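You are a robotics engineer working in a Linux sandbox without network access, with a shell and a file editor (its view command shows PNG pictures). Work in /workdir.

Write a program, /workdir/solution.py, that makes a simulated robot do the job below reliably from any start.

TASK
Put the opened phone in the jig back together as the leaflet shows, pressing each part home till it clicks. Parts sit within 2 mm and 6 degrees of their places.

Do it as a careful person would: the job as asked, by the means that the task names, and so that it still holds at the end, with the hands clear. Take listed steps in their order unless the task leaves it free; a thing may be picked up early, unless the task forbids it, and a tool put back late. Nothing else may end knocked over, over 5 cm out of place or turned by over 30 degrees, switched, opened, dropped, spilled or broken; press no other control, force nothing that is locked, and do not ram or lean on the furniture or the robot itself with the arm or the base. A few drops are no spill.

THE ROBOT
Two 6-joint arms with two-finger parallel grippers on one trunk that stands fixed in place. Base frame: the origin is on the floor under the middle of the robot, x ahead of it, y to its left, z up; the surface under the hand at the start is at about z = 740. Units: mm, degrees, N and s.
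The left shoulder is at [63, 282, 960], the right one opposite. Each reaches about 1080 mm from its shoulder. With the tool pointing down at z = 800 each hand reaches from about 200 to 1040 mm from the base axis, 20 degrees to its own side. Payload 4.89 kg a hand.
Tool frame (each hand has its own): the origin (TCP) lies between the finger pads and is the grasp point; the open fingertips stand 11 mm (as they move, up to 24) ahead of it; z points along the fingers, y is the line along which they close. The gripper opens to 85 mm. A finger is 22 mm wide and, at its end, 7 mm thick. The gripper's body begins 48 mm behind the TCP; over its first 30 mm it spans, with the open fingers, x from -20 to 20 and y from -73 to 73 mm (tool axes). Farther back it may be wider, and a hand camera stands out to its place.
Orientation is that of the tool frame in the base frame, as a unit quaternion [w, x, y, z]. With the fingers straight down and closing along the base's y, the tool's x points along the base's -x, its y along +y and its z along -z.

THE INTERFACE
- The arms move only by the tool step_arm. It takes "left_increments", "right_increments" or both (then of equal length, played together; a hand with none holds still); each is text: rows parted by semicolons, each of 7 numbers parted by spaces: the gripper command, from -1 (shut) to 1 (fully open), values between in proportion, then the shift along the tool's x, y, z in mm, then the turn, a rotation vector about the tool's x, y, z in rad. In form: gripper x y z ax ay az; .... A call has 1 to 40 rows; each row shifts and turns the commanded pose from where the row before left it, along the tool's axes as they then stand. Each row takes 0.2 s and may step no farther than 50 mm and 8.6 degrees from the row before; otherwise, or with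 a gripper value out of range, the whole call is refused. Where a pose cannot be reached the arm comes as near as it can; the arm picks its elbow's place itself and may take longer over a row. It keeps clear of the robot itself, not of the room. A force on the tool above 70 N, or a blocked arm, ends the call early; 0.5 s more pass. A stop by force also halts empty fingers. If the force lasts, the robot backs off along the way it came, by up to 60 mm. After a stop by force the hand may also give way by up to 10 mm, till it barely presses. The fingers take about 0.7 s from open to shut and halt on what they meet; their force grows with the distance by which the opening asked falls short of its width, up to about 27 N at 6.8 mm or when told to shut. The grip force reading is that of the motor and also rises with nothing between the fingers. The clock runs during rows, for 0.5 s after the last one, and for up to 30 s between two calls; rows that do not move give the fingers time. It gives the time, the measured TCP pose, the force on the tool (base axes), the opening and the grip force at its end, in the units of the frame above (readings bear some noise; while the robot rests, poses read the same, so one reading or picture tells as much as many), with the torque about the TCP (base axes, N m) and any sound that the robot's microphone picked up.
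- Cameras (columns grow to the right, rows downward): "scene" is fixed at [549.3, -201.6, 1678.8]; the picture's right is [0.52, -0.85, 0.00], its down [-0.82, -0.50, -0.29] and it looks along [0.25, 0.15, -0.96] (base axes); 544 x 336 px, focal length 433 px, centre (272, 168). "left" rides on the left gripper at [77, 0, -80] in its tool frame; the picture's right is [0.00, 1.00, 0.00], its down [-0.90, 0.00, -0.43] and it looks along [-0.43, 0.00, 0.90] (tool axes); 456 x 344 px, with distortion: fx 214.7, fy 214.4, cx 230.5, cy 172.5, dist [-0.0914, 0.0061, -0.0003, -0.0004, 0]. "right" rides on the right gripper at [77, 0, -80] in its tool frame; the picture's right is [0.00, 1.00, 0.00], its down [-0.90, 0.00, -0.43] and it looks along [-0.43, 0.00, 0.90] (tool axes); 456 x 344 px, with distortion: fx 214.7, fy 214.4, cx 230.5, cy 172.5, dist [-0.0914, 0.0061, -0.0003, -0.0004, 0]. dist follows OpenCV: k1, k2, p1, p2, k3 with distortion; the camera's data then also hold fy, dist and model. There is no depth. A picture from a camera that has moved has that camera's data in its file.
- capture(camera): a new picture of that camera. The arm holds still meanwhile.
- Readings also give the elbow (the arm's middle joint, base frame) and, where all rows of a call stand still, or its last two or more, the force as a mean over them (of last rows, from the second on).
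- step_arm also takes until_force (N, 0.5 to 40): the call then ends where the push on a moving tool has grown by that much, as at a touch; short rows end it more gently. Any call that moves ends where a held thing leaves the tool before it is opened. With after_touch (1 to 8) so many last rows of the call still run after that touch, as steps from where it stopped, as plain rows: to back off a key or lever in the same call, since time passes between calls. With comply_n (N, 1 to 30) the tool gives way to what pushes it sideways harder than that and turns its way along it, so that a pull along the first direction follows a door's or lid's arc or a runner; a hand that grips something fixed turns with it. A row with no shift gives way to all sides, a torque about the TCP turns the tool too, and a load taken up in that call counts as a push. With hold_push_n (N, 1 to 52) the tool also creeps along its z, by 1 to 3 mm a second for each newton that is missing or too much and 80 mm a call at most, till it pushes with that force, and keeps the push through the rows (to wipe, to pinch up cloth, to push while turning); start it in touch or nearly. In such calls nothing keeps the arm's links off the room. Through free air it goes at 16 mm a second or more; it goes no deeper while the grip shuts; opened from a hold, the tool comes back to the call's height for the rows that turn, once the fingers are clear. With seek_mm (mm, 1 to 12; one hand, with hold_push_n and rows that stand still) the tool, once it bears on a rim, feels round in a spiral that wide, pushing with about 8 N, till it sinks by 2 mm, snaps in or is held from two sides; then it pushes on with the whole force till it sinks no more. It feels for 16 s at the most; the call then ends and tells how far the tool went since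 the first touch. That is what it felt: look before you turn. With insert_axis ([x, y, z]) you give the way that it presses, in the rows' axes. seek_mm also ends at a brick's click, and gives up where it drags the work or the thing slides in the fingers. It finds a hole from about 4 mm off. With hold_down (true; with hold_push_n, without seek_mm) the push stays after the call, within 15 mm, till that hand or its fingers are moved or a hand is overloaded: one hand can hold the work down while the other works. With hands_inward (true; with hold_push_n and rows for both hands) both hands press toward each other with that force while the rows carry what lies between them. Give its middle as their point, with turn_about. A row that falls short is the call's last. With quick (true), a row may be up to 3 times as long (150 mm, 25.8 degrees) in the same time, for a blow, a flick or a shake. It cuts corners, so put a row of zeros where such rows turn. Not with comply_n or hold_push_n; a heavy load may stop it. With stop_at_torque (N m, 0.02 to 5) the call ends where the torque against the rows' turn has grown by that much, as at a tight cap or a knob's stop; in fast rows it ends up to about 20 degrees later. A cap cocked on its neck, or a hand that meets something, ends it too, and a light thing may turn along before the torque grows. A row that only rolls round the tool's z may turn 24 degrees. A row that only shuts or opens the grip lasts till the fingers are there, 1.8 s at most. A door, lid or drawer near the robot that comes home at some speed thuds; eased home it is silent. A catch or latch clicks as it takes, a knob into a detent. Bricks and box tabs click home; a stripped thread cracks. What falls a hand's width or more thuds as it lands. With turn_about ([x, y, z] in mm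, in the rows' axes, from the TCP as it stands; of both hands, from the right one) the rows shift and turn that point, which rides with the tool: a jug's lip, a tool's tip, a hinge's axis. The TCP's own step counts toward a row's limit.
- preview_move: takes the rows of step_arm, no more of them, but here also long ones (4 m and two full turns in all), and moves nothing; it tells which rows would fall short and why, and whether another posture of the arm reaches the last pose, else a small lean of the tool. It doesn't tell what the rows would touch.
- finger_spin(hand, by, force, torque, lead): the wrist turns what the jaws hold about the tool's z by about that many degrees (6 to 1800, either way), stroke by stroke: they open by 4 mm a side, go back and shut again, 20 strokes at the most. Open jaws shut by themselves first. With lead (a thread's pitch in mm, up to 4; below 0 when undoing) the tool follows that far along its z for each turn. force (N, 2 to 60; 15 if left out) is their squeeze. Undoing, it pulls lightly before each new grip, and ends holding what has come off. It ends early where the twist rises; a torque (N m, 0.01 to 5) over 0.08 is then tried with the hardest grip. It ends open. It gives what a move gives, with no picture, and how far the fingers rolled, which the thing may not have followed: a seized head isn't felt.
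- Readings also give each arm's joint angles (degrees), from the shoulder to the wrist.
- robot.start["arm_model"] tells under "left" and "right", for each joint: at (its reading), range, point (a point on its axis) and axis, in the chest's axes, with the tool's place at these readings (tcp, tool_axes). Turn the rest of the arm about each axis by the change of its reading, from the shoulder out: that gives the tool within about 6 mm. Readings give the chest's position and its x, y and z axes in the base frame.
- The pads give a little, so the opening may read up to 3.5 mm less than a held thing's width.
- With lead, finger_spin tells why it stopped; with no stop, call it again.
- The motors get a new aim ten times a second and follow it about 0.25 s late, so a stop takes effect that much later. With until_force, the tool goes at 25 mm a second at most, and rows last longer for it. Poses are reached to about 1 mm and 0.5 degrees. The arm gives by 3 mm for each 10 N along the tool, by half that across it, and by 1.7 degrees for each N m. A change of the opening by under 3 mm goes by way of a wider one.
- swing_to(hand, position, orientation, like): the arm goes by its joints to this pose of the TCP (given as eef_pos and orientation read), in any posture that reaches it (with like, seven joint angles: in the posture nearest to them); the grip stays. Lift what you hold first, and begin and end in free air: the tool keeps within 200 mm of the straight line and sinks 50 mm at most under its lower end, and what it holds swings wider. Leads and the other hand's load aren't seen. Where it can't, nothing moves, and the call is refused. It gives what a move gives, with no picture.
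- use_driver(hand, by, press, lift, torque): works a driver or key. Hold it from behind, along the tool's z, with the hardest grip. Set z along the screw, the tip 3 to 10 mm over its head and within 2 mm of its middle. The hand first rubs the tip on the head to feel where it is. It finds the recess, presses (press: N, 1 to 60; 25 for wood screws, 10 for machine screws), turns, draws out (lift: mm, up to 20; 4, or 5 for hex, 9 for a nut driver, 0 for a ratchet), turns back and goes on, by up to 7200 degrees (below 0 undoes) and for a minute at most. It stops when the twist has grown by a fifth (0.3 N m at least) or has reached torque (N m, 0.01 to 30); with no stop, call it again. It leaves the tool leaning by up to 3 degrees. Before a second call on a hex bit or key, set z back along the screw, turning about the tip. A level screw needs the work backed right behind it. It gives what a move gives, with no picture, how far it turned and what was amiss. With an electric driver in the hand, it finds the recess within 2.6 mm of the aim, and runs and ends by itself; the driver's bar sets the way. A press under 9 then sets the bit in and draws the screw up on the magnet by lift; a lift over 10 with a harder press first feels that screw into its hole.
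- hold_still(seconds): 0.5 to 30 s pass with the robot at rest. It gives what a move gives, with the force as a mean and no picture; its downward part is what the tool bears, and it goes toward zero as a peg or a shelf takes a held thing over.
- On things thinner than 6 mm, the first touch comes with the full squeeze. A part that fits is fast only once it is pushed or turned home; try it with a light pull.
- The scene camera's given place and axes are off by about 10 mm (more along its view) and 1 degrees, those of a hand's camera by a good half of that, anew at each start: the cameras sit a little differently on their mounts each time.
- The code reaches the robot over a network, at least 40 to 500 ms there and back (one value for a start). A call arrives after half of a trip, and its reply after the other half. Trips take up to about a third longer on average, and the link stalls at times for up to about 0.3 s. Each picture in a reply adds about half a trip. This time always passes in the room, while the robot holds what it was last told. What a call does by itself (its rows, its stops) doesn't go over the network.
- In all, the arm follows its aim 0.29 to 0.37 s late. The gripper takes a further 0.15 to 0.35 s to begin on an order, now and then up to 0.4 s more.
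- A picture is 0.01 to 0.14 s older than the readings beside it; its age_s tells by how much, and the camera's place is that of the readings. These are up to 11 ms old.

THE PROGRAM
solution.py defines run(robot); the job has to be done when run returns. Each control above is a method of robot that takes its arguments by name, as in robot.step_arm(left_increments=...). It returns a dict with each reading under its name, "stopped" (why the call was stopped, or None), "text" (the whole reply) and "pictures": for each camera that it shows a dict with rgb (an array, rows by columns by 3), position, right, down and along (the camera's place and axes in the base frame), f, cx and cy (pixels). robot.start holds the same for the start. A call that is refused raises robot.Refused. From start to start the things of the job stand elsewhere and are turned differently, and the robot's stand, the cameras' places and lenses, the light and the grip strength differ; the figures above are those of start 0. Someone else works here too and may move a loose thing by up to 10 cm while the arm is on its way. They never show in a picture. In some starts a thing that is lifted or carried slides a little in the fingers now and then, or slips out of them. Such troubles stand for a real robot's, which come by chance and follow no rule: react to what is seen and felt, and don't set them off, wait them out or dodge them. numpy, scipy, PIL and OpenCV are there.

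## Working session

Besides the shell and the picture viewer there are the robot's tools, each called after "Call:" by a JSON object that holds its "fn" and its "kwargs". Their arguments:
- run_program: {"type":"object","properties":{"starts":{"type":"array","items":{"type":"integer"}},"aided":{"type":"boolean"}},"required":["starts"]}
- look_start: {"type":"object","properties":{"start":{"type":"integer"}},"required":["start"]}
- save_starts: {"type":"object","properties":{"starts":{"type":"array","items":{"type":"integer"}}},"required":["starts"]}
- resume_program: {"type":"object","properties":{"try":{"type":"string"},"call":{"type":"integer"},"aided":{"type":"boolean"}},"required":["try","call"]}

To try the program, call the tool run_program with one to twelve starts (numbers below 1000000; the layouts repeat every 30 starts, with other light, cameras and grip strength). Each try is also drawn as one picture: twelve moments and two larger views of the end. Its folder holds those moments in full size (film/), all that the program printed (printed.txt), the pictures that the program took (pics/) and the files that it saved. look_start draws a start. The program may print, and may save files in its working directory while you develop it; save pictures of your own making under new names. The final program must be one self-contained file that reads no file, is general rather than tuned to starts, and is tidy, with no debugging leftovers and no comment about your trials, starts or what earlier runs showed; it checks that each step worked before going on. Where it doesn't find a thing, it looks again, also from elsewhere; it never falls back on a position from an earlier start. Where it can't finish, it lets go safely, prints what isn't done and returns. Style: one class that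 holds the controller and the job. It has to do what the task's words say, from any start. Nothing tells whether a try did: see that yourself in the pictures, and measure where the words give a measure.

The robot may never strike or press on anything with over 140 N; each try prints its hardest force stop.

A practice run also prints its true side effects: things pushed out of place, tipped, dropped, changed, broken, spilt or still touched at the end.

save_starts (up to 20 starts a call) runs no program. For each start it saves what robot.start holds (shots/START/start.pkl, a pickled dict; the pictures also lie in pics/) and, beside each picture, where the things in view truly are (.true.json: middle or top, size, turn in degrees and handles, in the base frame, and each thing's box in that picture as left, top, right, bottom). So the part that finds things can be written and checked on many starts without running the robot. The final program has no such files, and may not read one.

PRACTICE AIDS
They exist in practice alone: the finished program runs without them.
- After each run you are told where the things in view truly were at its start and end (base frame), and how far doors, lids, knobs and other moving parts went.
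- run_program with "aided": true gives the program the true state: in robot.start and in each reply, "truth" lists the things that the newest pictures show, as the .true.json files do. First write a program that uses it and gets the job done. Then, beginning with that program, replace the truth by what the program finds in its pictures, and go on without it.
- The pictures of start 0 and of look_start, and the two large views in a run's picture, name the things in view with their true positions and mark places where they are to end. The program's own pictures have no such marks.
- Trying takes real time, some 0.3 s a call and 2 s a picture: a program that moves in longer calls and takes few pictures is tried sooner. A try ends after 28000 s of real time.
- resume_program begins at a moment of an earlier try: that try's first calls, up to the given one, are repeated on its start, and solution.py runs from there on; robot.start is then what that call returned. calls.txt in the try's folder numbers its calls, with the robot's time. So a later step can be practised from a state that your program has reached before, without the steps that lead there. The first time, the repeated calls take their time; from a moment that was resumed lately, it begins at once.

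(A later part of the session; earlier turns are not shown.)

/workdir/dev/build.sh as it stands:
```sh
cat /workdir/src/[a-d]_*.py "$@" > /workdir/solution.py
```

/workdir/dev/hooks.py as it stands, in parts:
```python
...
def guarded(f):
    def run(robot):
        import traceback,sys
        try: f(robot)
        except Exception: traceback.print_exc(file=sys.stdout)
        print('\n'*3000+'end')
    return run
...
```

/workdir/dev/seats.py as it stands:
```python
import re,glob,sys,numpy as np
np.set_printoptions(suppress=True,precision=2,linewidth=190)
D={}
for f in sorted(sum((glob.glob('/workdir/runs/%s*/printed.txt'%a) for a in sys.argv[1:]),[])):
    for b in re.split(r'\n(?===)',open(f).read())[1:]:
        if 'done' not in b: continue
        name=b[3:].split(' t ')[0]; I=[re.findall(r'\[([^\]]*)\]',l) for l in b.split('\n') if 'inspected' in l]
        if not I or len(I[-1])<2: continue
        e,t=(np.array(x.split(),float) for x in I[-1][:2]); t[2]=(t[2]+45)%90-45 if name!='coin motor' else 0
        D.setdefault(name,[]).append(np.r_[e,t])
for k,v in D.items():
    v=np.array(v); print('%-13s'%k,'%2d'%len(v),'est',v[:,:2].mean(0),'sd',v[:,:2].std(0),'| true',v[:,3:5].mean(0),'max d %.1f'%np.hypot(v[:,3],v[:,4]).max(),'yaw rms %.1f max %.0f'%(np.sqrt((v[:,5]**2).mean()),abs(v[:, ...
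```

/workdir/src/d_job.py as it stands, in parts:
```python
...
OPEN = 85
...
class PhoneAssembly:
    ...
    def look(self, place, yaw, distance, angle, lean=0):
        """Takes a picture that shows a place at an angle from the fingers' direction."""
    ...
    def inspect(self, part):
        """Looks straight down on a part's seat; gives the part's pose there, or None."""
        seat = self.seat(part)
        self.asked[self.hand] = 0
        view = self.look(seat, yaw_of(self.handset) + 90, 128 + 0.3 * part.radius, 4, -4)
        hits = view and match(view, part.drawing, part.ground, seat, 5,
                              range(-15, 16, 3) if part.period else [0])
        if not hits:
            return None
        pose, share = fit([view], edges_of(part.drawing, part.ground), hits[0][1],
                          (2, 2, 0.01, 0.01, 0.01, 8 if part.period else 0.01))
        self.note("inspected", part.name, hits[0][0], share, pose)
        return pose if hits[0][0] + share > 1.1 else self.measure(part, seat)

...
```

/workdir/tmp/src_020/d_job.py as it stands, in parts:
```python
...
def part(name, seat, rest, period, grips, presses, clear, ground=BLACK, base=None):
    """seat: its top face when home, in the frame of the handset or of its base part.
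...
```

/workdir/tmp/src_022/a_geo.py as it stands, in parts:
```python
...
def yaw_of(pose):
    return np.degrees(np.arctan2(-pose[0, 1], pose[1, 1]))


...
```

```bash
cd /workdir && sed -i 's/hits\[0\]\[0\] + share > 1.1 else/hits[0][0] + share > 1 else/' src/d_job.py && cat > dev/x7.py <<'E'
class Y(Logged):
    def closeup(self,part):
        seat=self.seat(part)
        for turn,d,a,l in ((0,69,-8,30),(90,69,-8,30),(90,75,0,0),(45,80,10,0)):
            self.asked[self.hand]=OPEN
            self.look(seat,yaw_of(self.handset)+turn,d,a,l)
    def inspect(self,part):
        r=super().inspect(part)
        if part.name=='small camera': self.closeup(part)
        return r
run=guarded(lambda robot:Y(robot).run())
E
ls runs/022_start10/*inspect_small_camera* runs/022_start7/*inspect_small_camera*; python3 dev/v.py 022_start10 'p:small camera,22,10,3' $(for r in 022_start10 022_start7 022_start9 020_start3 020_start1 020_start2; do f=$(ls runs/$r/*inspect_small_camera* | head -1); n=$(basename $f | cut -c2-4); echo $r:$((10#$n)); done)
```

```text
runs/022_start10/v019_inspect_small_camera.pkl
runs/022_start10/v020_inspect_small_camera.pkl
runs/022_start10/v021_inspect_small_camera.pkl
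runs/022_start7/v019_inspect_small_camera.pkl
runs/022_start7/v020_inspect_small_camera.pkl
runs/022_start7/v021_inspect_small_camera.pkl
runs/022_start7/v022_inspect_small_camera.pkl
```

View /workdir/tmp/a.png

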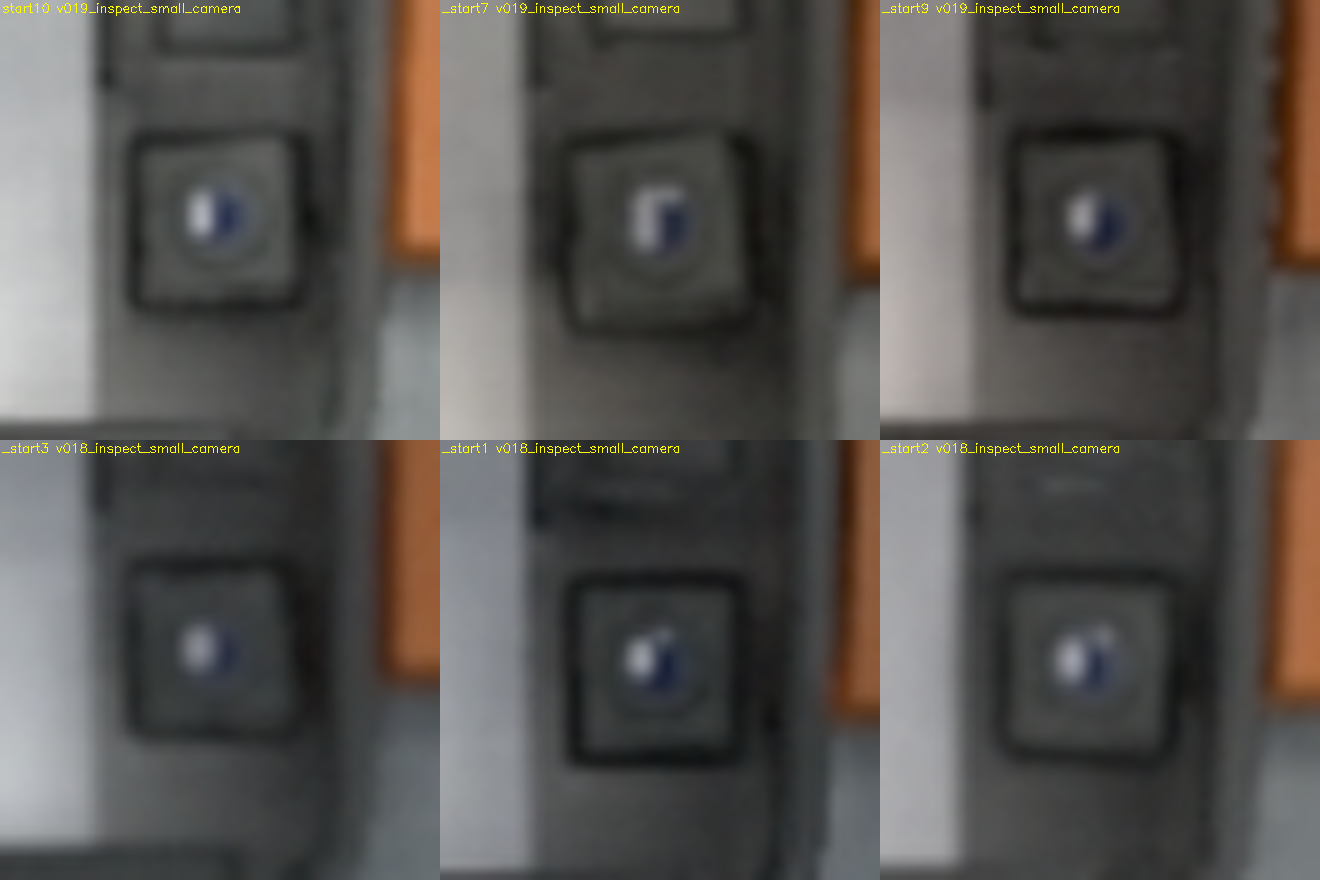

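```bash
cd /workdir && sh dev/build.sh dev/hooks.py dev/x7.py && python3 -c "import solution"
```

```text
(no output)
```

Call:
{"fn": "run_program", "kwargs": {"starts": [13,14,15,16,18,19,20,21,22,23,24,25], "aided": true}}

```text
start 13: the program ran to its end; ended at 840 s after 567 calls; force stops 0; side effects: none; picture: runs/023_start13/film.png
truly, at the start (base frame, mm): green port board middle [899.0, -208.0, 755.0], turned -29.0 degrees; blue main board middle [549.0, 88.0, 754.0], turned 39.0 degrees; large shield can middle [567.0, 13.0, 753.0], turned -51.0 degrees; small shield can middle [614.0, 54.0, 753.0], turned -51.0 degrees; large camera middle [675.0, 185.0, 755.0], turned -51.0 degrees; sim card middle [941.0, -138.0, 753.0], turned -29.0 degrees; grey camera cover middle [620.0, 148.0, 752.0], turned -51.0 degrees; black loudspeaker middle [847.0, -179.0, 753.0], turned -29.0 degrees; orange-tipped battery middle [832.0, -266.0, 756.0], turned 151.0 degrees; teal back cover middle [816.0, 31.0, 758.0], turned -41.0 degrees; blue parts rest middle [611.0, 105.0, 746.0], turned -51.0 degrees; open handset middle [742.0, -50.0, 754.0], turned -45.0 degrees
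truly, at the end (base frame, mm): green port board middle [778.0, -95.0, 755.0], turned -44.0 degrees; blue main board middle [738.0, -45.0, 754.0], turned -45.0 degrees; large shield can middle [738.0, -22.0, 755.0], turned -49.0 degrees; small shield can middle [698.0, -30.0, 755.0], turned -45.0 degrees; large camera middle [711.0, -17.0, 756.0], turned -136.0 degrees; sim card middle [716.0, -44.0, 755.0], turned -45.0 degrees; grey camera cover middle [706.0, -12.0, 757.0], turned -45.0 degrees; black loudspeaker middle [783.0, -90.0, 757.0], turned -45.0 degrees; orange-tipped battery middle [751.0, -69.0, 756.0], turned -45.0 degrees; teal back cover middle [743.0, -49.0, 758.0], turned -45.0 degrees

















































































































































































































































































































































































































































































































































































































































































































































































































































































































































































































































































































































































































































































































































































































































































































































































































































































































































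














































































































































































































































































































































































































































































































































































































































































































































































































































end

start 14: the program ran to its end; ended at 855 s after 566 calls; force stops 0; side effects: none; picture: runs/023_start14/film.png
truly, at the start (base frame, mm): earpiece middle [617.0, 60.0, 755.0], turned -33.0 degrees; small camera middle [643.0, 107.0, 755.0], turned -33.0 degrees; green port board middle [885.0, -213.0, 755.0], turned -52.0 degrees; blue main board middle [509.0, 15.0, 754.0], turned 57.0 degrees; large shield can middle [549.0, -51.0, 753.0], turned -33.0 degrees; small shield can middle [581.0, 2.0, 753.0], turned -33.0 degrees; large camera middle [599.0, 146.0, 755.0], turned -33.0 degrees; sim card middle [951.0, -164.0, 753.0], turned -52.0 degrees; grey camera cover middle [558.0, 93.0, 752.0], turned -33.0 degrees; black loudspeaker middle [849.0, -166.0, 753.0], turned -52.0 degrees; orange-tipped battery middle [802.0, -240.0, 756.0], turned 128.0 degrees; teal back cover middle [829.0, 20.0, 758.0], turned -38.0 degrees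; blue parts rest middle [563.0, 50.0, 746.0], turned -33.0 degrees; blue parts rest middle [869.0, -188.0, 746.0], turned -52.0 degrees; open handset middle [742.0, -50.0, 754.0], turned -45.0 degrees; charger board middle [967.0, -313.0, 757.0], turned -45.0 degrees
truly, at the end (base frame, mm): green port board middle [777.0, -96.0, 755.0], turned -44.0 degrees; blue main board middle [738.0, -46.0, 754.0], turned -45.0 degrees; large shield can middle [737.0, -22.0, 755.0], turned -45.0 degrees; small shield can middle [698.0, -30.0, 755.0], turned -45.0 degrees; large camera middle [711.0, -18.0, 756.0], turned 45.0 degrees; grey camera cover middle [706.0, -13.0, 757.0], turned -45.0 degrees; black loudspeaker middle [783.0, -90.0, 757.0], turned -45.0 degrees; orange-tipped battery middle [751.0, -69.0, 756.0], turned -45.0 degrees; teal back cover middle [742.0, -50.0, 758.0], turned -45.0 degrees



































































































































































































































































































































































































































































































































































































































































































































































































































































































































































































































































































































































































































































































































































































































































































































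




























































































































































































































































































































































































































































































































































































































































































































































































































































































































































































































































end

start 15: the program ran to its end; ended at 943 s after 560 calls; force stops 0; side effects: none; picture: runs/023_start15/film.png
truly, at the start (base frame, mm): earpiece middle [617.0, 71.0, 755.0], turned -26.0 degrees; green port board middle [887.0, -239.0, 755.0], turned -41.0 degrees; blue main board middle [515.0, 14.0, 754.0], turned 64.0 degrees; large shield can middle [563.0, -47.0, 753.0], turned -26.0 degrees; small shield can middle [589.0, 9.0, 753.0], turned -26.0 degrees; large camera middle [588.0, 154.0, 755.0], turned -26.0 degrees; sim card middle [942.0, -179.0, 753.0], turned -41.0 degrees; grey camera cover middle [554.0, 98.0, 752.0], turned -26.0 degrees; black loudspeaker middle [841.0, -200.0, 753.0], turned -41.0 degrees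; orange-tipped battery middle [810.0, -283.0, 756.0], turned 139.0 degrees; teal back cover middle [835.0, 0.0, 758.0], turned -46.0 degrees; open handset middle [742.0, -50.0, 754.0], turned -45.0 degrees; blue parts rest middle [564.0, 55.0, 746.0], turned -26.0 degrees; blue parts rest middle [865.0, -218.0, 746.0], turned -41.0 degrees; phone leaflet middle [970.0, 176.0, 873.0], turned -43.0 degrees; blue parts rest middle [835.0, 0.0, 749.0], turned -46.0 degrees
truly, at the end (base frame, mm): earpiece middle [699.0, -7.0, 755.0], turned -45.0 degrees; green port board middle [778.0, -96.0, 755.0], turned -46.0 degrees; blue main board middle [739.0, -46.0, 754.0], turned -45.0 degrees; large shield can middle [738.0, -23.0, 755.0], turned -45.0 degrees; small shield can middle [698.0, -31.0, 755.0], turned -45.0 degrees; large camera middle [711.0, -18.0, 756.0], turned 44.0 degrees; sim card middle [716.0, -45.0, 755.0], turned -44.0 degrees; grey camera cover middle [706.0, -13.0, 757.0], turned -45.0 degrees; black loudspeaker middle [783.0, -91.0, 757.0], turned -45.0 degrees; orange-tipped battery middle [751.0, -70.0, 756.0], turned -45.0 degrees; teal back cover middle [743.0, -50.0, 758.0], turned -45.0 degrees




























































































































































































































































































































































































































































































































































































































































































































































































































































































































































































































































































































































































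



































































































































































































































































































































































































































































































































































































































































































































































































































































































































































































































































































































































































































































































































































































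end

start 16: the program ran to its end; ended at 874 s after 562 calls; force stops 0; side effects: none; picture: runs/023_start16/film.png
truly, at the start (base frame, mm): earpiece middle [641.0, 122.0, 755.0], turned -16.0 degrees; small camera middle [652.0, 175.0, 755.0], turned -16.0 degrees; green port board middle [946.0, -139.0, 755.0], turned -41.0 degrees; blue main board middle [551.0, 47.0, 754.0], turned 74.0 degrees; large shield can middle [609.0, -5.0, 753.0], turned -16.0 degrees; small shield can middle [624.0, 56.0, 753.0], turned -16.0 degrees; large camera middle [598.0, 198.0, 755.0], turned -16.0 degrees; sim card middle [1001.0, -78.0, 753.0], turned -41.0 degrees; grey camera cover middle [575.0, 136.0, 752.0], turned -16.0 degrees; black loudspeaker middle [901.0, -99.0, 753.0], turned -41.0 degrees; orange-tipped battery middle [868.0, -181.0, 756.0], turned 139.0 degrees; teal back cover middle [865.0, 54.0, 758.0], turned -41.0 degrees; phone leaflet middle [911.0, 237.0, 873.0], turned -44.0 degrees; blue parts rest middle [592.0, 96.0, 746.0], turned -16.0 degrees; open handset middle [742.0, -50.0, 754.0], turned -45.0 degrees; blue parts rest middle [865.0, 54.0, 749.0], turned -41.0 degrees
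truly, at the end (base frame, mm): teal back cover middle [743.0, -50.0, 758.0], turned -45.0 degrees

























































































































































































































































































































































































































































































































































































































































































































































































































































































































































































































































































































































































































































































































































































































































































































































































































































































































































































































































































































































































































































































































































































































































































































































































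






































































































































































































end

start 18: the program ran to its end; ended at 852 s after 542 calls; force stops 0; side effects: none; picture: runs/023_start18/film.png
truly, at the start (base frame, mm): earpiece middle [663.0, 132.0, 755.0], turned -56.0 degrees; green port board middle [879.0, -219.0, 755.0], turned -31.0 degrees; blue main board middle [546.0, 133.0, 754.0], turned 34.0 degrees; large shield can middle [557.0, 56.0, 753.0], turned -56.0 degrees; small shield can middle [608.0, 92.0, 753.0], turned -56.0 degrees; large camera middle [680.0, 218.0, 755.0], turned -56.0 degrees; sim card middle [922.0, -150.0, 753.0], turned -31.0 degrees; grey camera cover middle [622.0, 186.0, 752.0], turned -56.0 degrees; black loudspeaker middle [827.0, -189.0, 753.0], turned -31.0 degrees; orange-tipped battery middle [811.0, -276.0, 756.0], turned 149.0 degrees; teal back cover middle [816.0, 30.0, 758.0], turned -42.0 degrees; blue parts rest middle [609.0, 144.0, 746.0], turned -56.0 degrees; open handset middle [742.0, -50.0, 754.0], turned -45.0 degrees; phone leaflet middle [921.0, 183.0, 873.0], turned -45.0 degrees; blue parts rest middle [854.0, -202.0, 746.0], turned -31.0 degrees; blue parts rest middle [816.0, 30.0, 749.0], turned -42.0 degrees
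truly, at the end (base frame, mm): earpiece middle [699.0, -6.0, 755.0], turned -46.0 degrees; green port board middle [777.0, -96.0, 755.0], turned -46.0 degrees; blue main board middle [739.0, -45.0, 754.0], turned -45.0 degrees; large shield can middle [737.0, -22.0, 755.0], turned -44.0 degrees; small shield can middle [698.0, -30.0, 755.0], turned -44.0 degrees; large camera middle [711.0, -18.0, 756.0], turned -135.0 degrees; sim card middle [716.0, -44.0, 755.0], turned -45.0 degrees; grey camera cover middle [706.0, -13.0, 757.0], turned -45.0 degrees; black loudspeaker middle [783.0, -90.0, 757.0], turned -45.0 degrees; teal back cover middle [742.0, -49.0, 758.0], turned -45.0 degrees































































































































































































































































































































































































































































































































































































































































































































































































































































































































































































































































































































































































































































































































































































































































































































































































































































































































































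
































































































































































































































































































































































































































































































































































































































































































































































































































end

start 19: the program ran to its end; ended at 1090 s after 649 calls; force stops 0; side effects: none; picture: runs/023_start19/film.png
truly, at the start (base frame, mm): earpiece middle [660.0, 75.0, 755.0], turned -37.0 degrees; small camera middle [689.0, 121.0, 755.0], turned -37.0 degrees; green port board middle [927.0, -178.0, 755.0], turned -29.0 degrees; blue main board middle [549.0, 38.0, 754.0], turned 53.0 degrees; large shield can middle [585.0, -31.0, 753.0], turned -37.0 degrees; small shield can middle [621.0, 20.0, 753.0], turned -37.0 degrees; large camera middle [648.0, 162.0, 755.0], turned -37.0 degrees; sim card middle [969.0, -107.0, 753.0], turned -29.0 degrees; grey camera cover middle [603.0, 113.0, 752.0], turned -37.0 degrees; black loudspeaker middle [875.0, -148.0, 753.0], turned -29.0 degrees; orange-tipped battery middle [860.0, -235.0, 756.0], turned 151.0 degrees; teal back cover middle [835.0, 34.0, 758.0], turned -47.0 degrees; blue parts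 rest middle [605.0, 69.0, 746.0], turned -37.0 degrees; phone leaflet middle [947.0, 177.0, 873.0], turned -46.0 degrees; blue parts rest middle [835.0, 34.0, 749.0], turned -47.0 degrees; open handset middle [742.0, -50.0, 754.0], turned -45.0 degrees
truly, at the end (base frame, mm): earpiece middle [700.0, -6.0, 755.0], turned -45.0 degrees; green port board middle [778.0, -96.0, 755.0], turned -46.0 degrees; blue main board middle [739.0, -46.0, 754.0], turned -45.0 degrees; large shield can middle [738.0, -22.0, 755.0], turned -44.0 degrees; small shield can middle [698.0, -30.0, 755.0], turned -45.0 degrees; large camera middle [711.0, -18.0, 756.0], turned 46.0 degrees; sim card middle [716.0, -44.0, 755.0], turned -45.0 degrees; grey camera cover middle [706.0, -13.0, 757.0], turned -45.0 degrees; black loudspeaker middle [784.0, -90.0, 757.0], turned -46.0 degrees; orange-tipped battery middle [752.0, -69.0, 756.0], turned -45.0 degrees; teal back cover middle [743.0, -49.0, 758.0], turned -45.0 degrees

























































































































































































































































































































































































































































































































































































































































































































































































































































































































































































































































































































































































































































































































































































































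






































































































































































































































































































































































































































































































































































































































































































































































































































































































































































































































































































































































end

start 20: the program ran to its end; ended at 1078 s after 564 calls; force stops 0; side effects: none; picture: runs/023_start20/film.png
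truly, at the start (base frame, mm): green port board middle [931.0, -171.0, 755.0], turned -39.0 degrees; blue main board middle [523.0, 56.0, 754.0], turned 66.0 degrees; large shield can middle [574.0, -3.0, 753.0], turned -24.0 degrees; small shield can middle [597.0, 54.0, 753.0], turned -24.0 degrees; large camera middle [591.0, 199.0, 755.0], turned -24.0 degrees; sim card middle [984.0, -109.0, 753.0], turned -39.0 degrees; grey camera cover middle [559.0, 141.0, 752.0], turned -24.0 degrees; black loudspeaker middle [884.0, -133.0, 753.0], turned -39.0 degrees; orange-tipped battery middle [855.0, -216.0, 756.0], turned 141.0 degrees; teal back cover middle [810.0, 39.0, 758.0], turned -42.0 degrees; blue parts rest middle [570.0, 99.0, 746.0], turned -24.0 degrees; open handset middle [742.0, -50.0, 754.0], turned -45.0 degrees; blue parts rest middle [810.0, 39.0, 749.0], turned -42.0 degrees
truly, at the end (base frame, mm): blue main board middle [739.0, -46.0, 754.0], turned -44.0 degrees; large shield can middle [738.0, -22.0, 755.0], turned -44.0 degrees; small shield can middle [698.0, -31.0, 755.0], turned -45.0 degrees; large camera middle [711.0, -18.0, 756.0], turned 46.0 degrees; grey camera cover middle [706.0, -13.0, 757.0], turned -45.0 degrees; orange-tipped battery middle [751.0, -69.0, 756.0], turned -45.0 degrees; teal back cover middle [743.0, -50.0, 758.0], turned -45.0 degrees





































































































































































































































































































































































































































































































































































































































































































































































































































































































































































































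


























































































































































































































































































































































































































































































































































































































































































































































































































































































































































































































































































































































































































































































































































































































































































































































































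end

start 21: the program ran to its end; ended at 927 s after 553 calls; force stops 0; side effects: none; picture: runs/023_start21/film.png
truly, at the start (base frame, mm): earpiece middle [654.0, 76.0, 755.0], turned -31.0 degrees; green port board middle [917.0, -213.0, 755.0], turned -47.0 degrees; blue main board middle [547.0, 28.0, 754.0], turned 59.0 degrees; large shield can middle [590.0, -37.0, 753.0], turned -31.0 degrees; small shield can middle [620.0, 17.0, 753.0], turned -31.0 degrees; large camera middle [634.0, 161.0, 755.0], turned -31.0 degrees; sim card middle [978.0, -158.0, 753.0], turned -47.0 degrees; grey camera cover middle [594.0, 108.0, 752.0], turned -31.0 degrees; black loudspeaker middle [876.0, -169.0, 753.0], turned -47.0 degrees; orange-tipped battery middle [836.0, -248.0, 756.0], turned 133.0 degrees; teal back cover middle [851.0, 16.0, 758.0], turned -37.0 degrees; blue parts rest middle [600.0, 64.0, 746.0], turned -31.0 degrees; blue parts rest middle [898.0, -190.0, 746.0], turned -47.0 degrees; open handset middle [742.0, -50.0, 754.0], turned -45.0 degrees; charger board middle [967.0, -313.0, 757.0], turned -45.0 degrees
truly, at the end (base frame, mm): green port board middle [778.0, -96.0, 755.0], turned -46.0 degrees; blue main board middle [739.0, -46.0, 754.0], turned -44.0 degrees; large shield can middle [738.0, -22.0, 755.0], turned -45.0 degrees; small shield can middle [698.0, -31.0, 755.0], turned -44.0 degrees; large camera middle [711.0, -18.0, 756.0], turned 46.0 degrees; sim card middle [716.0, -44.0, 755.0], turned -45.0 degrees; grey camera cover middle [706.0, -13.0, 757.0], turned -45.0 degrees; black loudspeaker middle [784.0, -90.0, 757.0], turned -45.0 degrees; orange-tipped battery middle [752.0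, -69.0, 756.0], turned -45.0 degrees; teal back cover middle [743.0, -50.0, 758.0], turned -45.0 degrees






















































































































































































































































































































































































































































































































































































































































































































































































































































































































































































































































































































































































































































































































































































































































































































































































































































































































































































































































































































































































































































































































































































































































































































































































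









































































































































































































end

start 22: the program ran to its end; ended at 876 s after 569 calls; force stops 0; side effects: none; picture: runs/023_start22/film.png
truly, at the start (base frame, mm): earpiece middle [608.0, 94.0, 755.0], turned -36.0 degrees; small camera middle [637.0, 140.0, 755.0], turned -36.0 degrees; green port board middle [885.0, -250.0, 755.0], turned -51.0 degrees; blue main board middle [498.0, 54.0, 754.0], turned 54.0 degrees; large shield can middle [536.0, -14.0, 753.0], turned -36.0 degrees; small shield can middle [570.0, 38.0, 753.0], turned -36.0 degrees; large camera middle [595.0, 180.0, 755.0], turned -36.0 degrees; sim card middle [950.0, -200.0, 753.0], turned -51.0 degrees; grey camera cover middle [551.0, 130.0, 752.0], turned -36.0 degrees; black loudspeaker middle [847.0, -204.0, 753.0], turned -51.0 degrees; orange-tipped battery middle [801.0, -279.0, 756.0], turned 129.0 degrees; teal back cover middle [819.0, 45.0, 758.0], turned -49.0 degrees; open handset middle [742.0, -50.0, 754.0], turned -45.0 degrees; blue parts rest middle [867.0, -226.0, 746.0], turned -51.0 degrees; phone leaflet middle [927.0, 192.0, 873.0], turned -50.0 degrees; blue parts rest middle [554.0, 86.0, 746.0], turned -36.0 degrees
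truly, at the end (base frame, mm): green port board middle [778.0, -96.0, 755.0], turned -44.0 degrees; blue main board middle [738.0, -46.0, 754.0], turned -46.0 degrees; large shield can middle [738.0, -22.0, 755.0], turned -46.0 degrees; small shield can middle [698.0, -30.0, 755.0], turned -46.0 degrees; large camera middle [711.0, -17.0, 756.0], turned 44.0 degrees; sim card middle [716.0, -44.0, 755.0], turned -44.0 degrees; grey camera cover middle [706.0, -13.0, 757.0], turned -45.0 degrees; black loudspeaker middle [784.0, -90.0, 757.0], turned -45.0 degrees; orange-tipped battery middle [751.0, -69.0, 756.0], turned -45.0 degrees; teal back cover middle [743.0, -49.0, 758.0], turned -45.0 degrees



















































































































































































































































































































































































































































































































































































































































































































































































































































































































































































































































































































































































































































































































































































































































































































































































































































































































































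












































































































































































































































































































































































































































































































































































































































































































































































































































end

start 23: the program ran to its end; ended at 825 s after 545 calls; force stops 0; side effects: none; picture: runs/023_start23/film.png
truly, at the start (base frame, mm): green port board middle [898.0, -224.0, 755.0], turned -52.0 degrees; blue main board middle [510.0, 78.0, 754.0], turned 40.0 degrees; large shield can middle [529.0, 3.0, 753.0], turned -50.0 degrees; small shield can middle [575.0, 44.0, 753.0], turned -50.0 degrees; sim card middle [963.0, -174.0, 753.0], turned -52.0 degrees; grey camera cover middle [579.0, 139.0, 752.0], turned -50.0 degrees; black loudspeaker middle [860.0, -176.0, 753.0], turned -52.0 degrees; orange-tipped battery middle [814.0, -251.0, 756.0], turned 128.0 degrees; teal back cover middle [813.0, 59.0, 758.0], turned -34.0 degrees; blue parts rest middle [881.0, -199.0, 746.0], turned -52.0 degrees; open handset middle [742.0, -50.0, 754.0], turned -45.0 degrees; blue parts rest middle [571.0, 96.0, 746.0], turned -50.0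 degrees; charger board middle [967.0, -313.0, 757.0], turned -45.0 degrees; level display middle [996.0, -362.0, 756.0], turned -45.0 degrees
truly, at the end (base frame, mm): green port board middle [777.0, -96.0, 755.0], turned -46.0 degrees; blue main board middle [739.0, -46.0, 754.0], turned -45.0 degrees; large shield can middle [737.0, -22.0, 755.0], turned -44.0 degrees; small shield can middle [698.0, -31.0, 755.0], turned -44.0 degrees; grey camera cover middle [706.0, -13.0, 757.0], turned -45.0 degrees; black loudspeaker middle [783.0, -90.0, 757.0], turned -45.0 degrees; orange-tipped battery middle [751.0, -69.0, 756.0], turned -45.0 degrees; teal back cover middle [742.0, -50.0, 758.0], turned -45.0 degrees

































































































































































































































































































































































































































































































































































































































































































































































































































































































































































































































































































































































































































































































































































































































































































































































































































































































































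






























































































































































































































































































































































































































































































































































































































































































































































































































































end

start 24: the program ran to its end; ended at 960 s after 545 calls; force stops 0; side effects: none; picture: runs/023_start24/film.png
truly, at the start (base frame, mm): earpiece middle [632.0, 105.0, 755.0], turned -56.0 degrees; small camera middle [675.0, 138.0, 755.0], turned -56.0 degrees; green port board middle [917.0, -212.0, 755.0], turned -39.0 degrees; blue main board middle [515.0, 107.0, 754.0], turned 34.0 degrees; large shield can middle [526.0, 30.0, 753.0], turned -56.0 degrees; small shield can middle [577.0, 66.0, 753.0], turned -56.0 degrees; large camera middle [650.0, 191.0, 755.0], turned -56.0 degrees; sim card middle [970.0, -150.0, 753.0], turned -39.0 degrees; grey camera cover middle [591.0, 159.0, 752.0], turned -56.0 degrees; black loudspeaker middle [870.0, -174.0, 753.0], turned -39.0 degrees; orange-tipped battery middle [842.0, -258.0, 756.0], turned 141.0 degrees; teal back cover middle [816.0, 51.0, 758.0],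 turned -52.0 degrees; open handset middle [742.0, -50.0, 754.0], turned -45.0 degrees; blue parts rest middle [578.0, 117.0, 746.0], turned -56.0 degrees; blue parts rest middle [895.0, -192.0, 746.0], turned -39.0 degrees; phone leaflet middle [914.0, 235.0, 873.0], turned -42.0 degrees
truly, at the end (base frame, mm): green port board middle [777.0, -96.0, 755.0], turned -47.0 degrees; blue main board middle [739.0, -45.0, 754.0], turned -45.0 degrees; large shield can middle [738.0, -22.0, 755.0], turned -44.0 degrees; small shield can middle [698.0, -30.0, 755.0], turned -45.0 degrees; large camera middle [711.0, -17.0, 756.0], turned -136.0 degrees; sim card middle [716.0, -44.0, 755.0], turned -45.0 degrees; grey camera cover middle [706.0, -12.0, 757.0], turned -45.0 degrees; black loudspeaker middle [783.0, -90.0, 757.0], turned -45.0 degrees; orange-tipped battery middle [751.0, -69.0, 756.0], turned -45.0 degrees; teal back cover middle [742.0, -49.0, 758.0], turned -45.0 degrees















































































































































































































































































































































































































































































































































































































































































































































































































































































































































































































































































































































































































































































































































































































































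
















































































































































































































































































































































































































































































































































































































































































































































































































































































































































































































































































































































end

start 25: the program ran to its end; ended at 960 s after 585 calls; force stops 0; side effects: none; picture: runs/023_start25/film.png
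truly, at the start (base frame, mm): earpiece middle [703.0, 121.0, 755.0], turned -42.0 degrees; green port board middle [955.0, -189.0, 755.0], turned -49.0 degrees; blue main board middle [589.0, 94.0, 754.0], turned 48.0 degrees; large shield can middle [619.0, 22.0, 753.0], turned -42.0 degrees; small shield can middle [659.0, 69.0, 753.0], turned -42.0 degrees; large camera middle [698.0, 209.0, 755.0], turned -42.0 degrees; sim card middle [1018.0, -137.0, 753.0], turned -49.0 degrees; grey camera cover middle [649.0, 164.0, 752.0], turned -42.0 degrees; black loudspeaker middle [915.0, -144.0, 753.0], turned -49.0 degrees; orange-tipped battery middle [872.0, -221.0, 756.0], turned 131.0 degrees; teal back cover middle [874.0, 22.0, 758.0], turned -47.0 degrees; blue parts rest middle [647.0, 120.0, 746.0], turned -42.0 degrees; open handset middle [742.0, -50.0, 754.0], turned -45.0 degrees; phone leaflet middle [975.0, 154.0, 873.0], turned -42.0 degrees; blue parts rest middle [937.0, -165.0, 746.0], turned -49.0 degrees; charger board middle [967.0, -313.0, 757.0], turned -45.0 degrees
truly, at the end (base frame, mm): teal back cover middle [743.0, -50.0, 758.0], turned -45.0 degrees





























































































































































































































































































































































































































































































































































































































































































































































































































































































































































































































































































































































































































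


































































































































































































































































































































































































































































































































































































































































































































































































































































































































































































































































































































































































































































































































































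end
```

```bash
cd /workdir; python3 dev/sum2.py 023 | awk '!/^  [0-9]+ +m G[0-9]* (t[0-9] )?(T )?\[[^]]*\] snap P \[[^]]*\]$/'; python3 dev/seats.py 023; python3 dev/sum2.py 023 "small camera"
```

```text
small camera
earpiece
  16  m G [-0.4,0.9,4/4] snap S [-0.1,0.6,3/4] [-0.1,0.6,3/4]
port board
  24  m G [0.5,-0.1,-6/-6] S [-0.5,0.3,-1/-1] snap P [0.1,0.2,-0/-1]
coin motor
  15  m G t6 [-0.1,-2.4, t19] snap S [0.1,-0.3,] [-0.0,0.1,]
  25  m G14 LOST survey m G14 [-0.2,0.4,] snap P [0.2,-0.1,]
main board
  22  m G STOPPED LOST survey m m G20 [-0.1,-0.4,-1/-1] snap P [0.0,-0.2,-0/-1]
small can
large can
  13  m G [0.6,0.3,-7/-7] snap S [0.0,-0.1,-3/-4] [-0.1,-0.1,-3/-4]
large camera
sim card
camera cover
loudspeaker
  19  m G STOPPED LOST survey m m G20 LOST survey m m LOST survey m m LOST survey m m G20 LOST survey m m G20 [-0.1,0.0,0/-1] snap P [-0.2,0.2,-0/-0]
battery
back cover
small camera  12 est [0.09 0.18] sd [0.35 0.35] | true [0.16 0.01] max d 0.8 yaw rms 1.1 max 3
earpiece      12 est [-0.1   0.21] sd [0.3  0.36] | true [-0.21 -0.07] max d 0.8 yaw rms 1.4 max 4
port board    12 est [-0.05 -0.09] sd [0.24 0.34] | true [ 0.04 -0.03] max d 1.1 yaw rms 0.9 max 1
coin motor    12 est [ 0.17 -0.07] sd [0.32 0.3 ] | true [ 0.21 -0.08] max d 1.4 yaw rms 0.0 max 0
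main board    12 est [-0.04  0.42] sd [0.31 0.42] | true [ 0.1  -0.03] max d 1.2 yaw rms 0.6 max 1
small can     12 est [-0.03  0.11] sd [0.2  0.27] | true [ 0.01 -0.04] max d 0.8 yaw rms 0.4 max 1
large can     12 est [-0.01 -0.06] sd [0.24 0.29] | true [-0.05 -0.01] max d 1.0 yaw rms 1.2 max 4
large camera  12 est [-0.17  0.05] sd [0.35 0.23] | true [-0.06  0.08] max d 1.8 yaw rms 0.7 max 2
sim card      12 est [-0.51  0.09] sd [0.36 0.45] | true [-0.3   0.24] max d 1.1 yaw rms 0.7 max 2
camera cover  12 est [-0.05  0.22] sd [0.26 0.3 ] | true [0.13 0.15] max d 0.7 yaw rms 0.1 max 0
loudspeaker   12 est [-0.   -0.16] sd [0.25 0.32] | true [ 0.12 -0.29] max d 1.1 yaw rms 0.1 max 0
battery       12 est [-0.16  0.33] sd [0.23 0.31] | true [-0.11  0.09] max d 0.8 yaw rms 0.1 max 0
back cover    12 est [-0.09  0.04] sd [0.25 0.18] | true [0.09 0.01] max d 0.9 yaw rms 0.1 max 0
small camera
  13  m G [-0.1,0.5,-0/-0] snap P [-0.2,0.6,-0/-0]
  14  m G T [-0.3,0.4,-1/3] snap P [0.1,0.3,1/3]
  15  m G [-0.1,0.2,-0/0] snap P [-0.1,0.2,-0/0]
  16  m G [0.2,0.3,-1/0] snap P [-0.2,0.5,0/-1]
  18  m G [0.1,0.6,1/0] snap P [0.1,0.2,-0/0]
  19  m G [0.0,0.2,1/-0] snap P [0.5,0.0,1/-0]
  20  m G T [0.8,0.0,-1/0] snap P [0.8,-0.1,-0/0]
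  21  m G [-0.3,0.3,1/-2] snap P [-0.3,0.2,1/-1]
  22  m G [0.0,0.3,0/-1] snap P [-0.2,0.3,0/-1]
  23  m G [-0.3,0.5,1/1] snap P [0.5,0.2,-0/1]
  24  m G [0.7,-0.7,-1/-1] snap P [0.3,-0.8,-3/-1]
  25  m G [-0.1,0.3,-0/0] snap P [-0.2,0.5,1/0]
```

```bash
cd /workdir && blk(){ awk -v p="== $2" 'index($0,"== ")==1{f=(index($0,p)==1)} f&&NF' runs/$1/printed.txt | cut -c1-210; }; blk 023_start19 loudspeaker; blk 023_start25 "coin motor"; blk 023_start22 "main board"; blk 023_start15 "coin motor"; grep -h -A12 "== large camera" runs/023*/printed.txt | grep -B1 done | grep insp | cut -c1-110
```

```text
== loudspeaker t 724.0 v 82
  measured m0.77 q0.95 tilt 1 g0 [163.23  23.65   1.12  15.8 ] true [0.28 0.33 0.18] tilt 0 z [-2.  2.]
  gripped right 18 yaw 61 lean 0 [-0.22 -0.05  0.23] op 17.6 10.8 true [0.37 0.4  0.23] tilt 0 z [-2.  2.]
   STOPPED stopped in row 3 (right hand): the held thing left the tool; the commanded pose is now the measured one
  LOST at [78.99  4.14 36.73 92.62] 12.3 0.0
      true [100.48   6.4   -5.02] tilt 0 z [-13.  -9.]
  survey 1 1 t 756.9
  measured m0.64 q0.93 tilt 1 g1 [100.04   6.64  -9.02  -5.21] true [ 0.49 -0.18  0.19] tilt 0 z [-13.  -9.]
  measured m0.64 q0.92 tilt 1 g1 [100.03   6.56  -9.27  -5.2 ] true [ 0.5  -0.11  0.18] tilt 0 z [-13.  -9.]
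  gripped right 61.4 yaw 130 lean 20 [ 1.28 -1.05  6.48] op 58.6 1.4 true [ 0.51 -1.12  0.01] tilt 0 z [-13.  -9.]
  LOST at [ 98.22   7.67  20.23 174.97] 58.1 0.0
      true [100.48   6.4   -5.02] tilt 0 z [-13.  -9.]
  survey 1 1 t 793.8
  measured m0.63 q0.88 tilt 1 g1 [100.02   6.81 -10.3   -5.11] true [ 0.51 -0.39  0.09] tilt 0 z [-13.  -9.]
  measured m0.63 q0.90 tilt 0 g1 [99.97  6.64 -9.57 -5.21] true [ 0.54 -0.2   0.19] tilt 0 z [-13.  -9.]
  LOST at [99.85  8.31 22.93 84.96] 24.2 0.1
      true [100.48   6.4   -5.02] tilt 0 z [-13.  -9.]
  survey 1 1 t 819.2
  measured m0.65 q0.93 tilt 0 g1 [99.84  6.6  -9.29 -5.15] true [ 0.67 -0.13  0.13] tilt 0 z [-13.  -9.]
  measured m0.65 q0.91 tilt 1 g1 [99.94  6.75 -9.56 -5.1 ] true [ 0.56 -0.3   0.08] tilt 0 z [-13.  -9.]
  LOST at [99.78  7.1  23.13 85.16] 24.6 0.3
      true [100.48   6.4   -5.02] tilt 0 z [-13.  -9.]
  survey 1 1 t 844.9
  measured m0.63 q0.91 tilt 1 g1 [100.05   6.65  -9.41  -5.19] true [ 0.47 -0.2   0.17] tilt 0 z [-13.  -9.]
  measured m0.63 q0.91 tilt 0 g1 [100.08   6.64  -9.41  -5.19] true [ 0.44 -0.2   0.17] tilt 0 z [-13.  -9.]
  gripped right 18.0 yaw 40 lean 20 [3.62 1.51 9.21] op 14.9 1.2 true [ 2.27 -0.02  0.21] tilt 0 z [-13.  -9.]
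  LOST at [99.64  8.94 28.23 84.73] 14.1 0.1
      true [100.48   6.4   -5.02] tilt 0 z [-13.  -9.]
  survey 1 1 t 879.0
  measured m0.65 q0.92 tilt 1 g1 [99.85  6.63 -9.09 -5.23] true [ 0.68 -0.15  0.21] tilt 0 z [-13.  -9.]
  measured m0.65 q0.91 tilt 0 g1 [99.93  6.66 -9.38 -5.17] true [ 0.59 -0.21  0.15] tilt 0 z [-13.  -9.]
  gripped right 61.4 yaw -50 lean 20 [-0.04  0.16  0.64] op 61.2 11.4 true [-0.21  0.37  0.03] tilt 0 z [-13.  -9.]
  over [ 0.93 -1.24  6.91  0.28] low 8.9 op 61.2/10.5 true [-0.47  0.27 -0.31] tilt 1 z [ 8. 13.]
  releasing [ 0.56  0.05  1.99 -0.17] low 3.9 op 61.2/10.8 f [0.2, 0.1, 1.4]
  inspected m0.80 q1.00 [-0.14  0.04  0.12] true [ 0.46  0.45 -1.02] tilt 0 z [3. 7.]
   HEARD ['snap'] t 949.2
  pressed [ 0.46 -0.25] low 5.3 op 0.0/13.3 f [0.3, 0.3, 0.5]
  inspected m0.80 q1.00 [-0.17  0.18 -0.1 ] true [-0.25 -0.25 -0.02] tilt 0 z [2. 6.]
  done loudspeaker True
== coin motor t 280.0 v 40
  measured m0.70 q1.00 tilt 0 g4 [194.08 138.23   2.96   0.  ] true [-0.01 -0.38 -3.83] tilt 0 z [0. 3.]
  gripped right 10 yaw 15 lean 14 [0.18 0.07 2.01] op 5.8 0.1 true [  0.48   2.66 -48.8 ] tilt 30 z [-2.  7.]
  LOST at [191.54 134.03  32.31  59.97] 5.5 0.1
      true [193.37 139.97   9.17] tilt 0 z [0. 3.]
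  survey 1 1 t 312.6
  measured m0.70 q1.00 tilt 2 g4 [193.39 140.16   2.7    0.01] true [-0.02 -0.14  9.18] tilt 0 z [0. 3.]
  gripped right 10 yaw 15 lean 14 [-0.19 -0.28 -0.01] op 10.1 8.7 true [  0.04   0.08 -52.09] tilt 1 z [0. 3.]
  over [-0.19 -0.1  11.59 -0.1 ] low 9.2 op 10.1/8.9 true [ -0.18  -0.43 -51.73] tilt 1 z [12. 15.]
  releasing [-0.47  0.18  6.79 -0.1 ] low 4.4 op 10.1/9.4 f [-0.7, 0.4, 0.5]
  inspected m0.60 q0.92 [-0.25  0.43  0.  ] true [  0.34   0.18 -56.83] tilt 0 z [1. 4.]
   HEARD ['snap'] t 361.3
  pressed [-0.35 -2.93] low 2.5 op 0.0/15.1 f [-0.1, 0.6, 1.1]
  inspected m0.66 q0.97 [ 0.2  -0.11 -0.  ] true [  0.34   0.18 -56.83] tilt 0 z [0. 3.]
  done coin motor True
== main board t 311.3 v 46
  measured m0.59 q0.90 tilt 2 g4 [-246.1   -99.62    1.68   99.65] true [-0.32 -0.06 -0.54] tilt 0 z [0. 3.]
  gripped right 56 yaw 55 lean 0 [ 0.33 -0.53 -0.09] op 56.1 10.6 true [ 0.36 -0.51  0.23] tilt 0 z [0. 3.]
   STOPPED stopped in row 12 (right hand): the held thing left the tool; the commanded pose is now the measured one
  LOST at [-85.43 -33.38  40.85  25.73] 51.7 0.0
      true [-80.63 -28.99  25.07] tilt 14 z [-13.  17.]
  survey 1 1 t 343.3
  measured m0.50 q0.89 tilt 15 g2 [-81.06 -28.84   1.23  23.93] true [ 0.47 -0.37 -0.33] tilt 14 z [-13.  17.]
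  measured m0.50 q0.85 tilt 15 g2 [-81.03 -28.88   1.36  23.92] true [ 0.42 -0.31 -0.33] tilt 14 z [-13.  17.]
  gripped right 56 yaw -21 lean 20 [-0.17 -0.02  0.78] op 55.7 12.6 true [ 0.5  -0.33 -0.25] tilt 14 z [-13.  17.]
  over [ 0.29 -0.26 11.86  0.15] low 9.5 op 55.7/12.5 true [ 0.26  0.36 -0.08] tilt 1 z [12. 16.]
  releasing [ 0.36 -0.19  6.59  0.13] low 4.4 op 55.7/12.4 f [0.0, -0.4, -0.7]
  inspected m0.56 q0.84 [-0.07 -0.43 -0.57] true [-0.16 -0.61 -0.93] tilt 0 z [1. 4.]
   HEARD ['snap'] t 406.1
  pressed [-24.56  -0.  ] low 2.7 op 0.1/23.1 f [1.2, 0.4, 0.5]
  inspected m0.54 q0.81 [ 0.03 -0.24 -0.43] true [-0.16 -0.61 -0.93] tilt 0 z [0. 3.]
  done main board True
== coin motor t 290.2 v 40
  measured m0.76 q0.98 tilt 4 g0 [170.32  45.43   2.7    0.01] true [-0.12  0.32  4.09] tilt 0 z [0. 3.]
  gripped right 10 yaw 45 lean 0 [-0.33 -0.12 -0.01] op 9.7 12.7 true [-0.32 -0.16 96.33] tilt 6 z [0. 5.]
  over [0.17 0.34 9.47 0.29] low 8.8 op 9.7/13.3 true [ 0.02 -0.14 96.77] tilt 6 z [10. 14.]
  releasing [0.12 0.25 4.89 0.29] low 4.3 op 9.7/12.8 f [-1.1, -1.8, 1.3]
  inspected m0.62 q0.97 [-0.06 -2.37  0.  ] true [ 0.19 -2.62 99.07] tilt 19 z [0. 6.]
  sliding [-1.08 -4.18] low 4.3 op 0.0/23.1 f [0.3, 0.7, -0.4]
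   HEARD ['snap'] t 354.7
  slid [-0.31 -2.13] low 3.5 op 0.0/25.7 f [-0.1, -0.3, 0.3]
  inspected m0.69 q0.97 [ 0.1 -0.3 -0. ] true [ 0.19  0.2  99.07] tilt 0 z [0. 3.]
  inspected m0.67 q1.00 [-0.02  0.11 -0.  ] true [ 0.19  0.2  99.07] tilt 0 z [0. 3.]
  done coin motor True
  inspected m0.64 q0.91 [-0.29  0.54 -0.71] true [  0.17   0.85 -90.98] tilt 0 z [1. 6.]
  inspected m0.65 q0.98 [-0.58  0.1  -0.57] true [ 0.2   0.06 89.82] tilt 0 z [1. 6.]
  inspected m0.64 q0.92 [-0.09  0.21 -0.27] true [-0.05  0.59 89.2 ] tilt 0 z [1. 6.]
  inspected m0.66 q0.99 [0.19 0.2  0.47] true [ 0.18 -0.49 90.89] tilt 0 z [1. 6.]
  inspected m0.63 q0.93 [-0.07  0.05 -0.42] true [  0.34  -0.69 -90.62] tilt 0 z [1. 6.]
  inspected m0.61 q0.90 [-0.1   0.14  0.05] true [ 0.15 -0.52 90.68] tilt 0 z [1. 6.]
  inspected m0.61 q0.93 [ 0.07 -0.27  0.31] true [ 0.11  0.7  90.14] tilt 0 z [1. 6.]
  inspected m0.64 q0.93 [-0.95 -0.27  0.25] true [-1.77  0.02 90.52] tilt 0 z [1. 6.]
  inspected m0.59 q0.96 [ 0.34  0.27 -0.12] true [ 0.32 -0.   89.51] tilt 0 z [1. 6.]
  inspected m0.67 q0.93 [ 0.18 -0.08  0.05] true [  0.02  -0.03 -89.77] tilt 0 z [1. 6.]
  inspected m0.59 q0.89 [-0.32 -0.22 -0.61] true [ -0.03   0.26 -91.57] tilt 0 z [1. 6.]
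  inspected m0.59 q0.89 [-0.43 -0.09 -0.16] true [-0.4   0.23 90.11] tilt 0 z [1. 6.]
```

```bash
cd /workdir && ls runs/023_start19/ | sed -n '88,112p' | tr '\n' ' '; python3 dev/v.py 023_start19 0,456,0,344,1,3 87 88 89 90 91 92 93 94 95
```

```text
v082_inspect_camera_cover.pkl v083_view_of_loudspeaker.pkl v084_view_of_loudspeaker.pkl v085_pick_loudspeaker.pkl v086_assemble_loudspeaker.pkl v087_survey_loudspeaker.pkl v088_view_of_loudspeaker.pkl v089_view_of_loudspeaker.pkl v090_view_of_loudspeaker.pkl v091_view_of_loudspeaker.pkl v092_pick_loudspeaker.pkl v093_assemble_loudspeaker.pkl v094_survey_loudspeaker.pkl v095_view_of_loudspeaker.pkl v096_view_of_loudspeaker.pkl v097_view_of_loudspeaker.pkl v098_view_of_loudspeaker.pkl v099_assemble_loudspeaker.pkl v100_survey_loudspeaker.pkl v101_view_of_loudspeaker.pkl v102_view_of_loudspeaker.pkl v103_view_of_loudspeaker.pkl v104_view_of_loudspeaker.pkl v105_assemble_loudspeaker.pkl v106_survey_loudspeaker.pkl 
```

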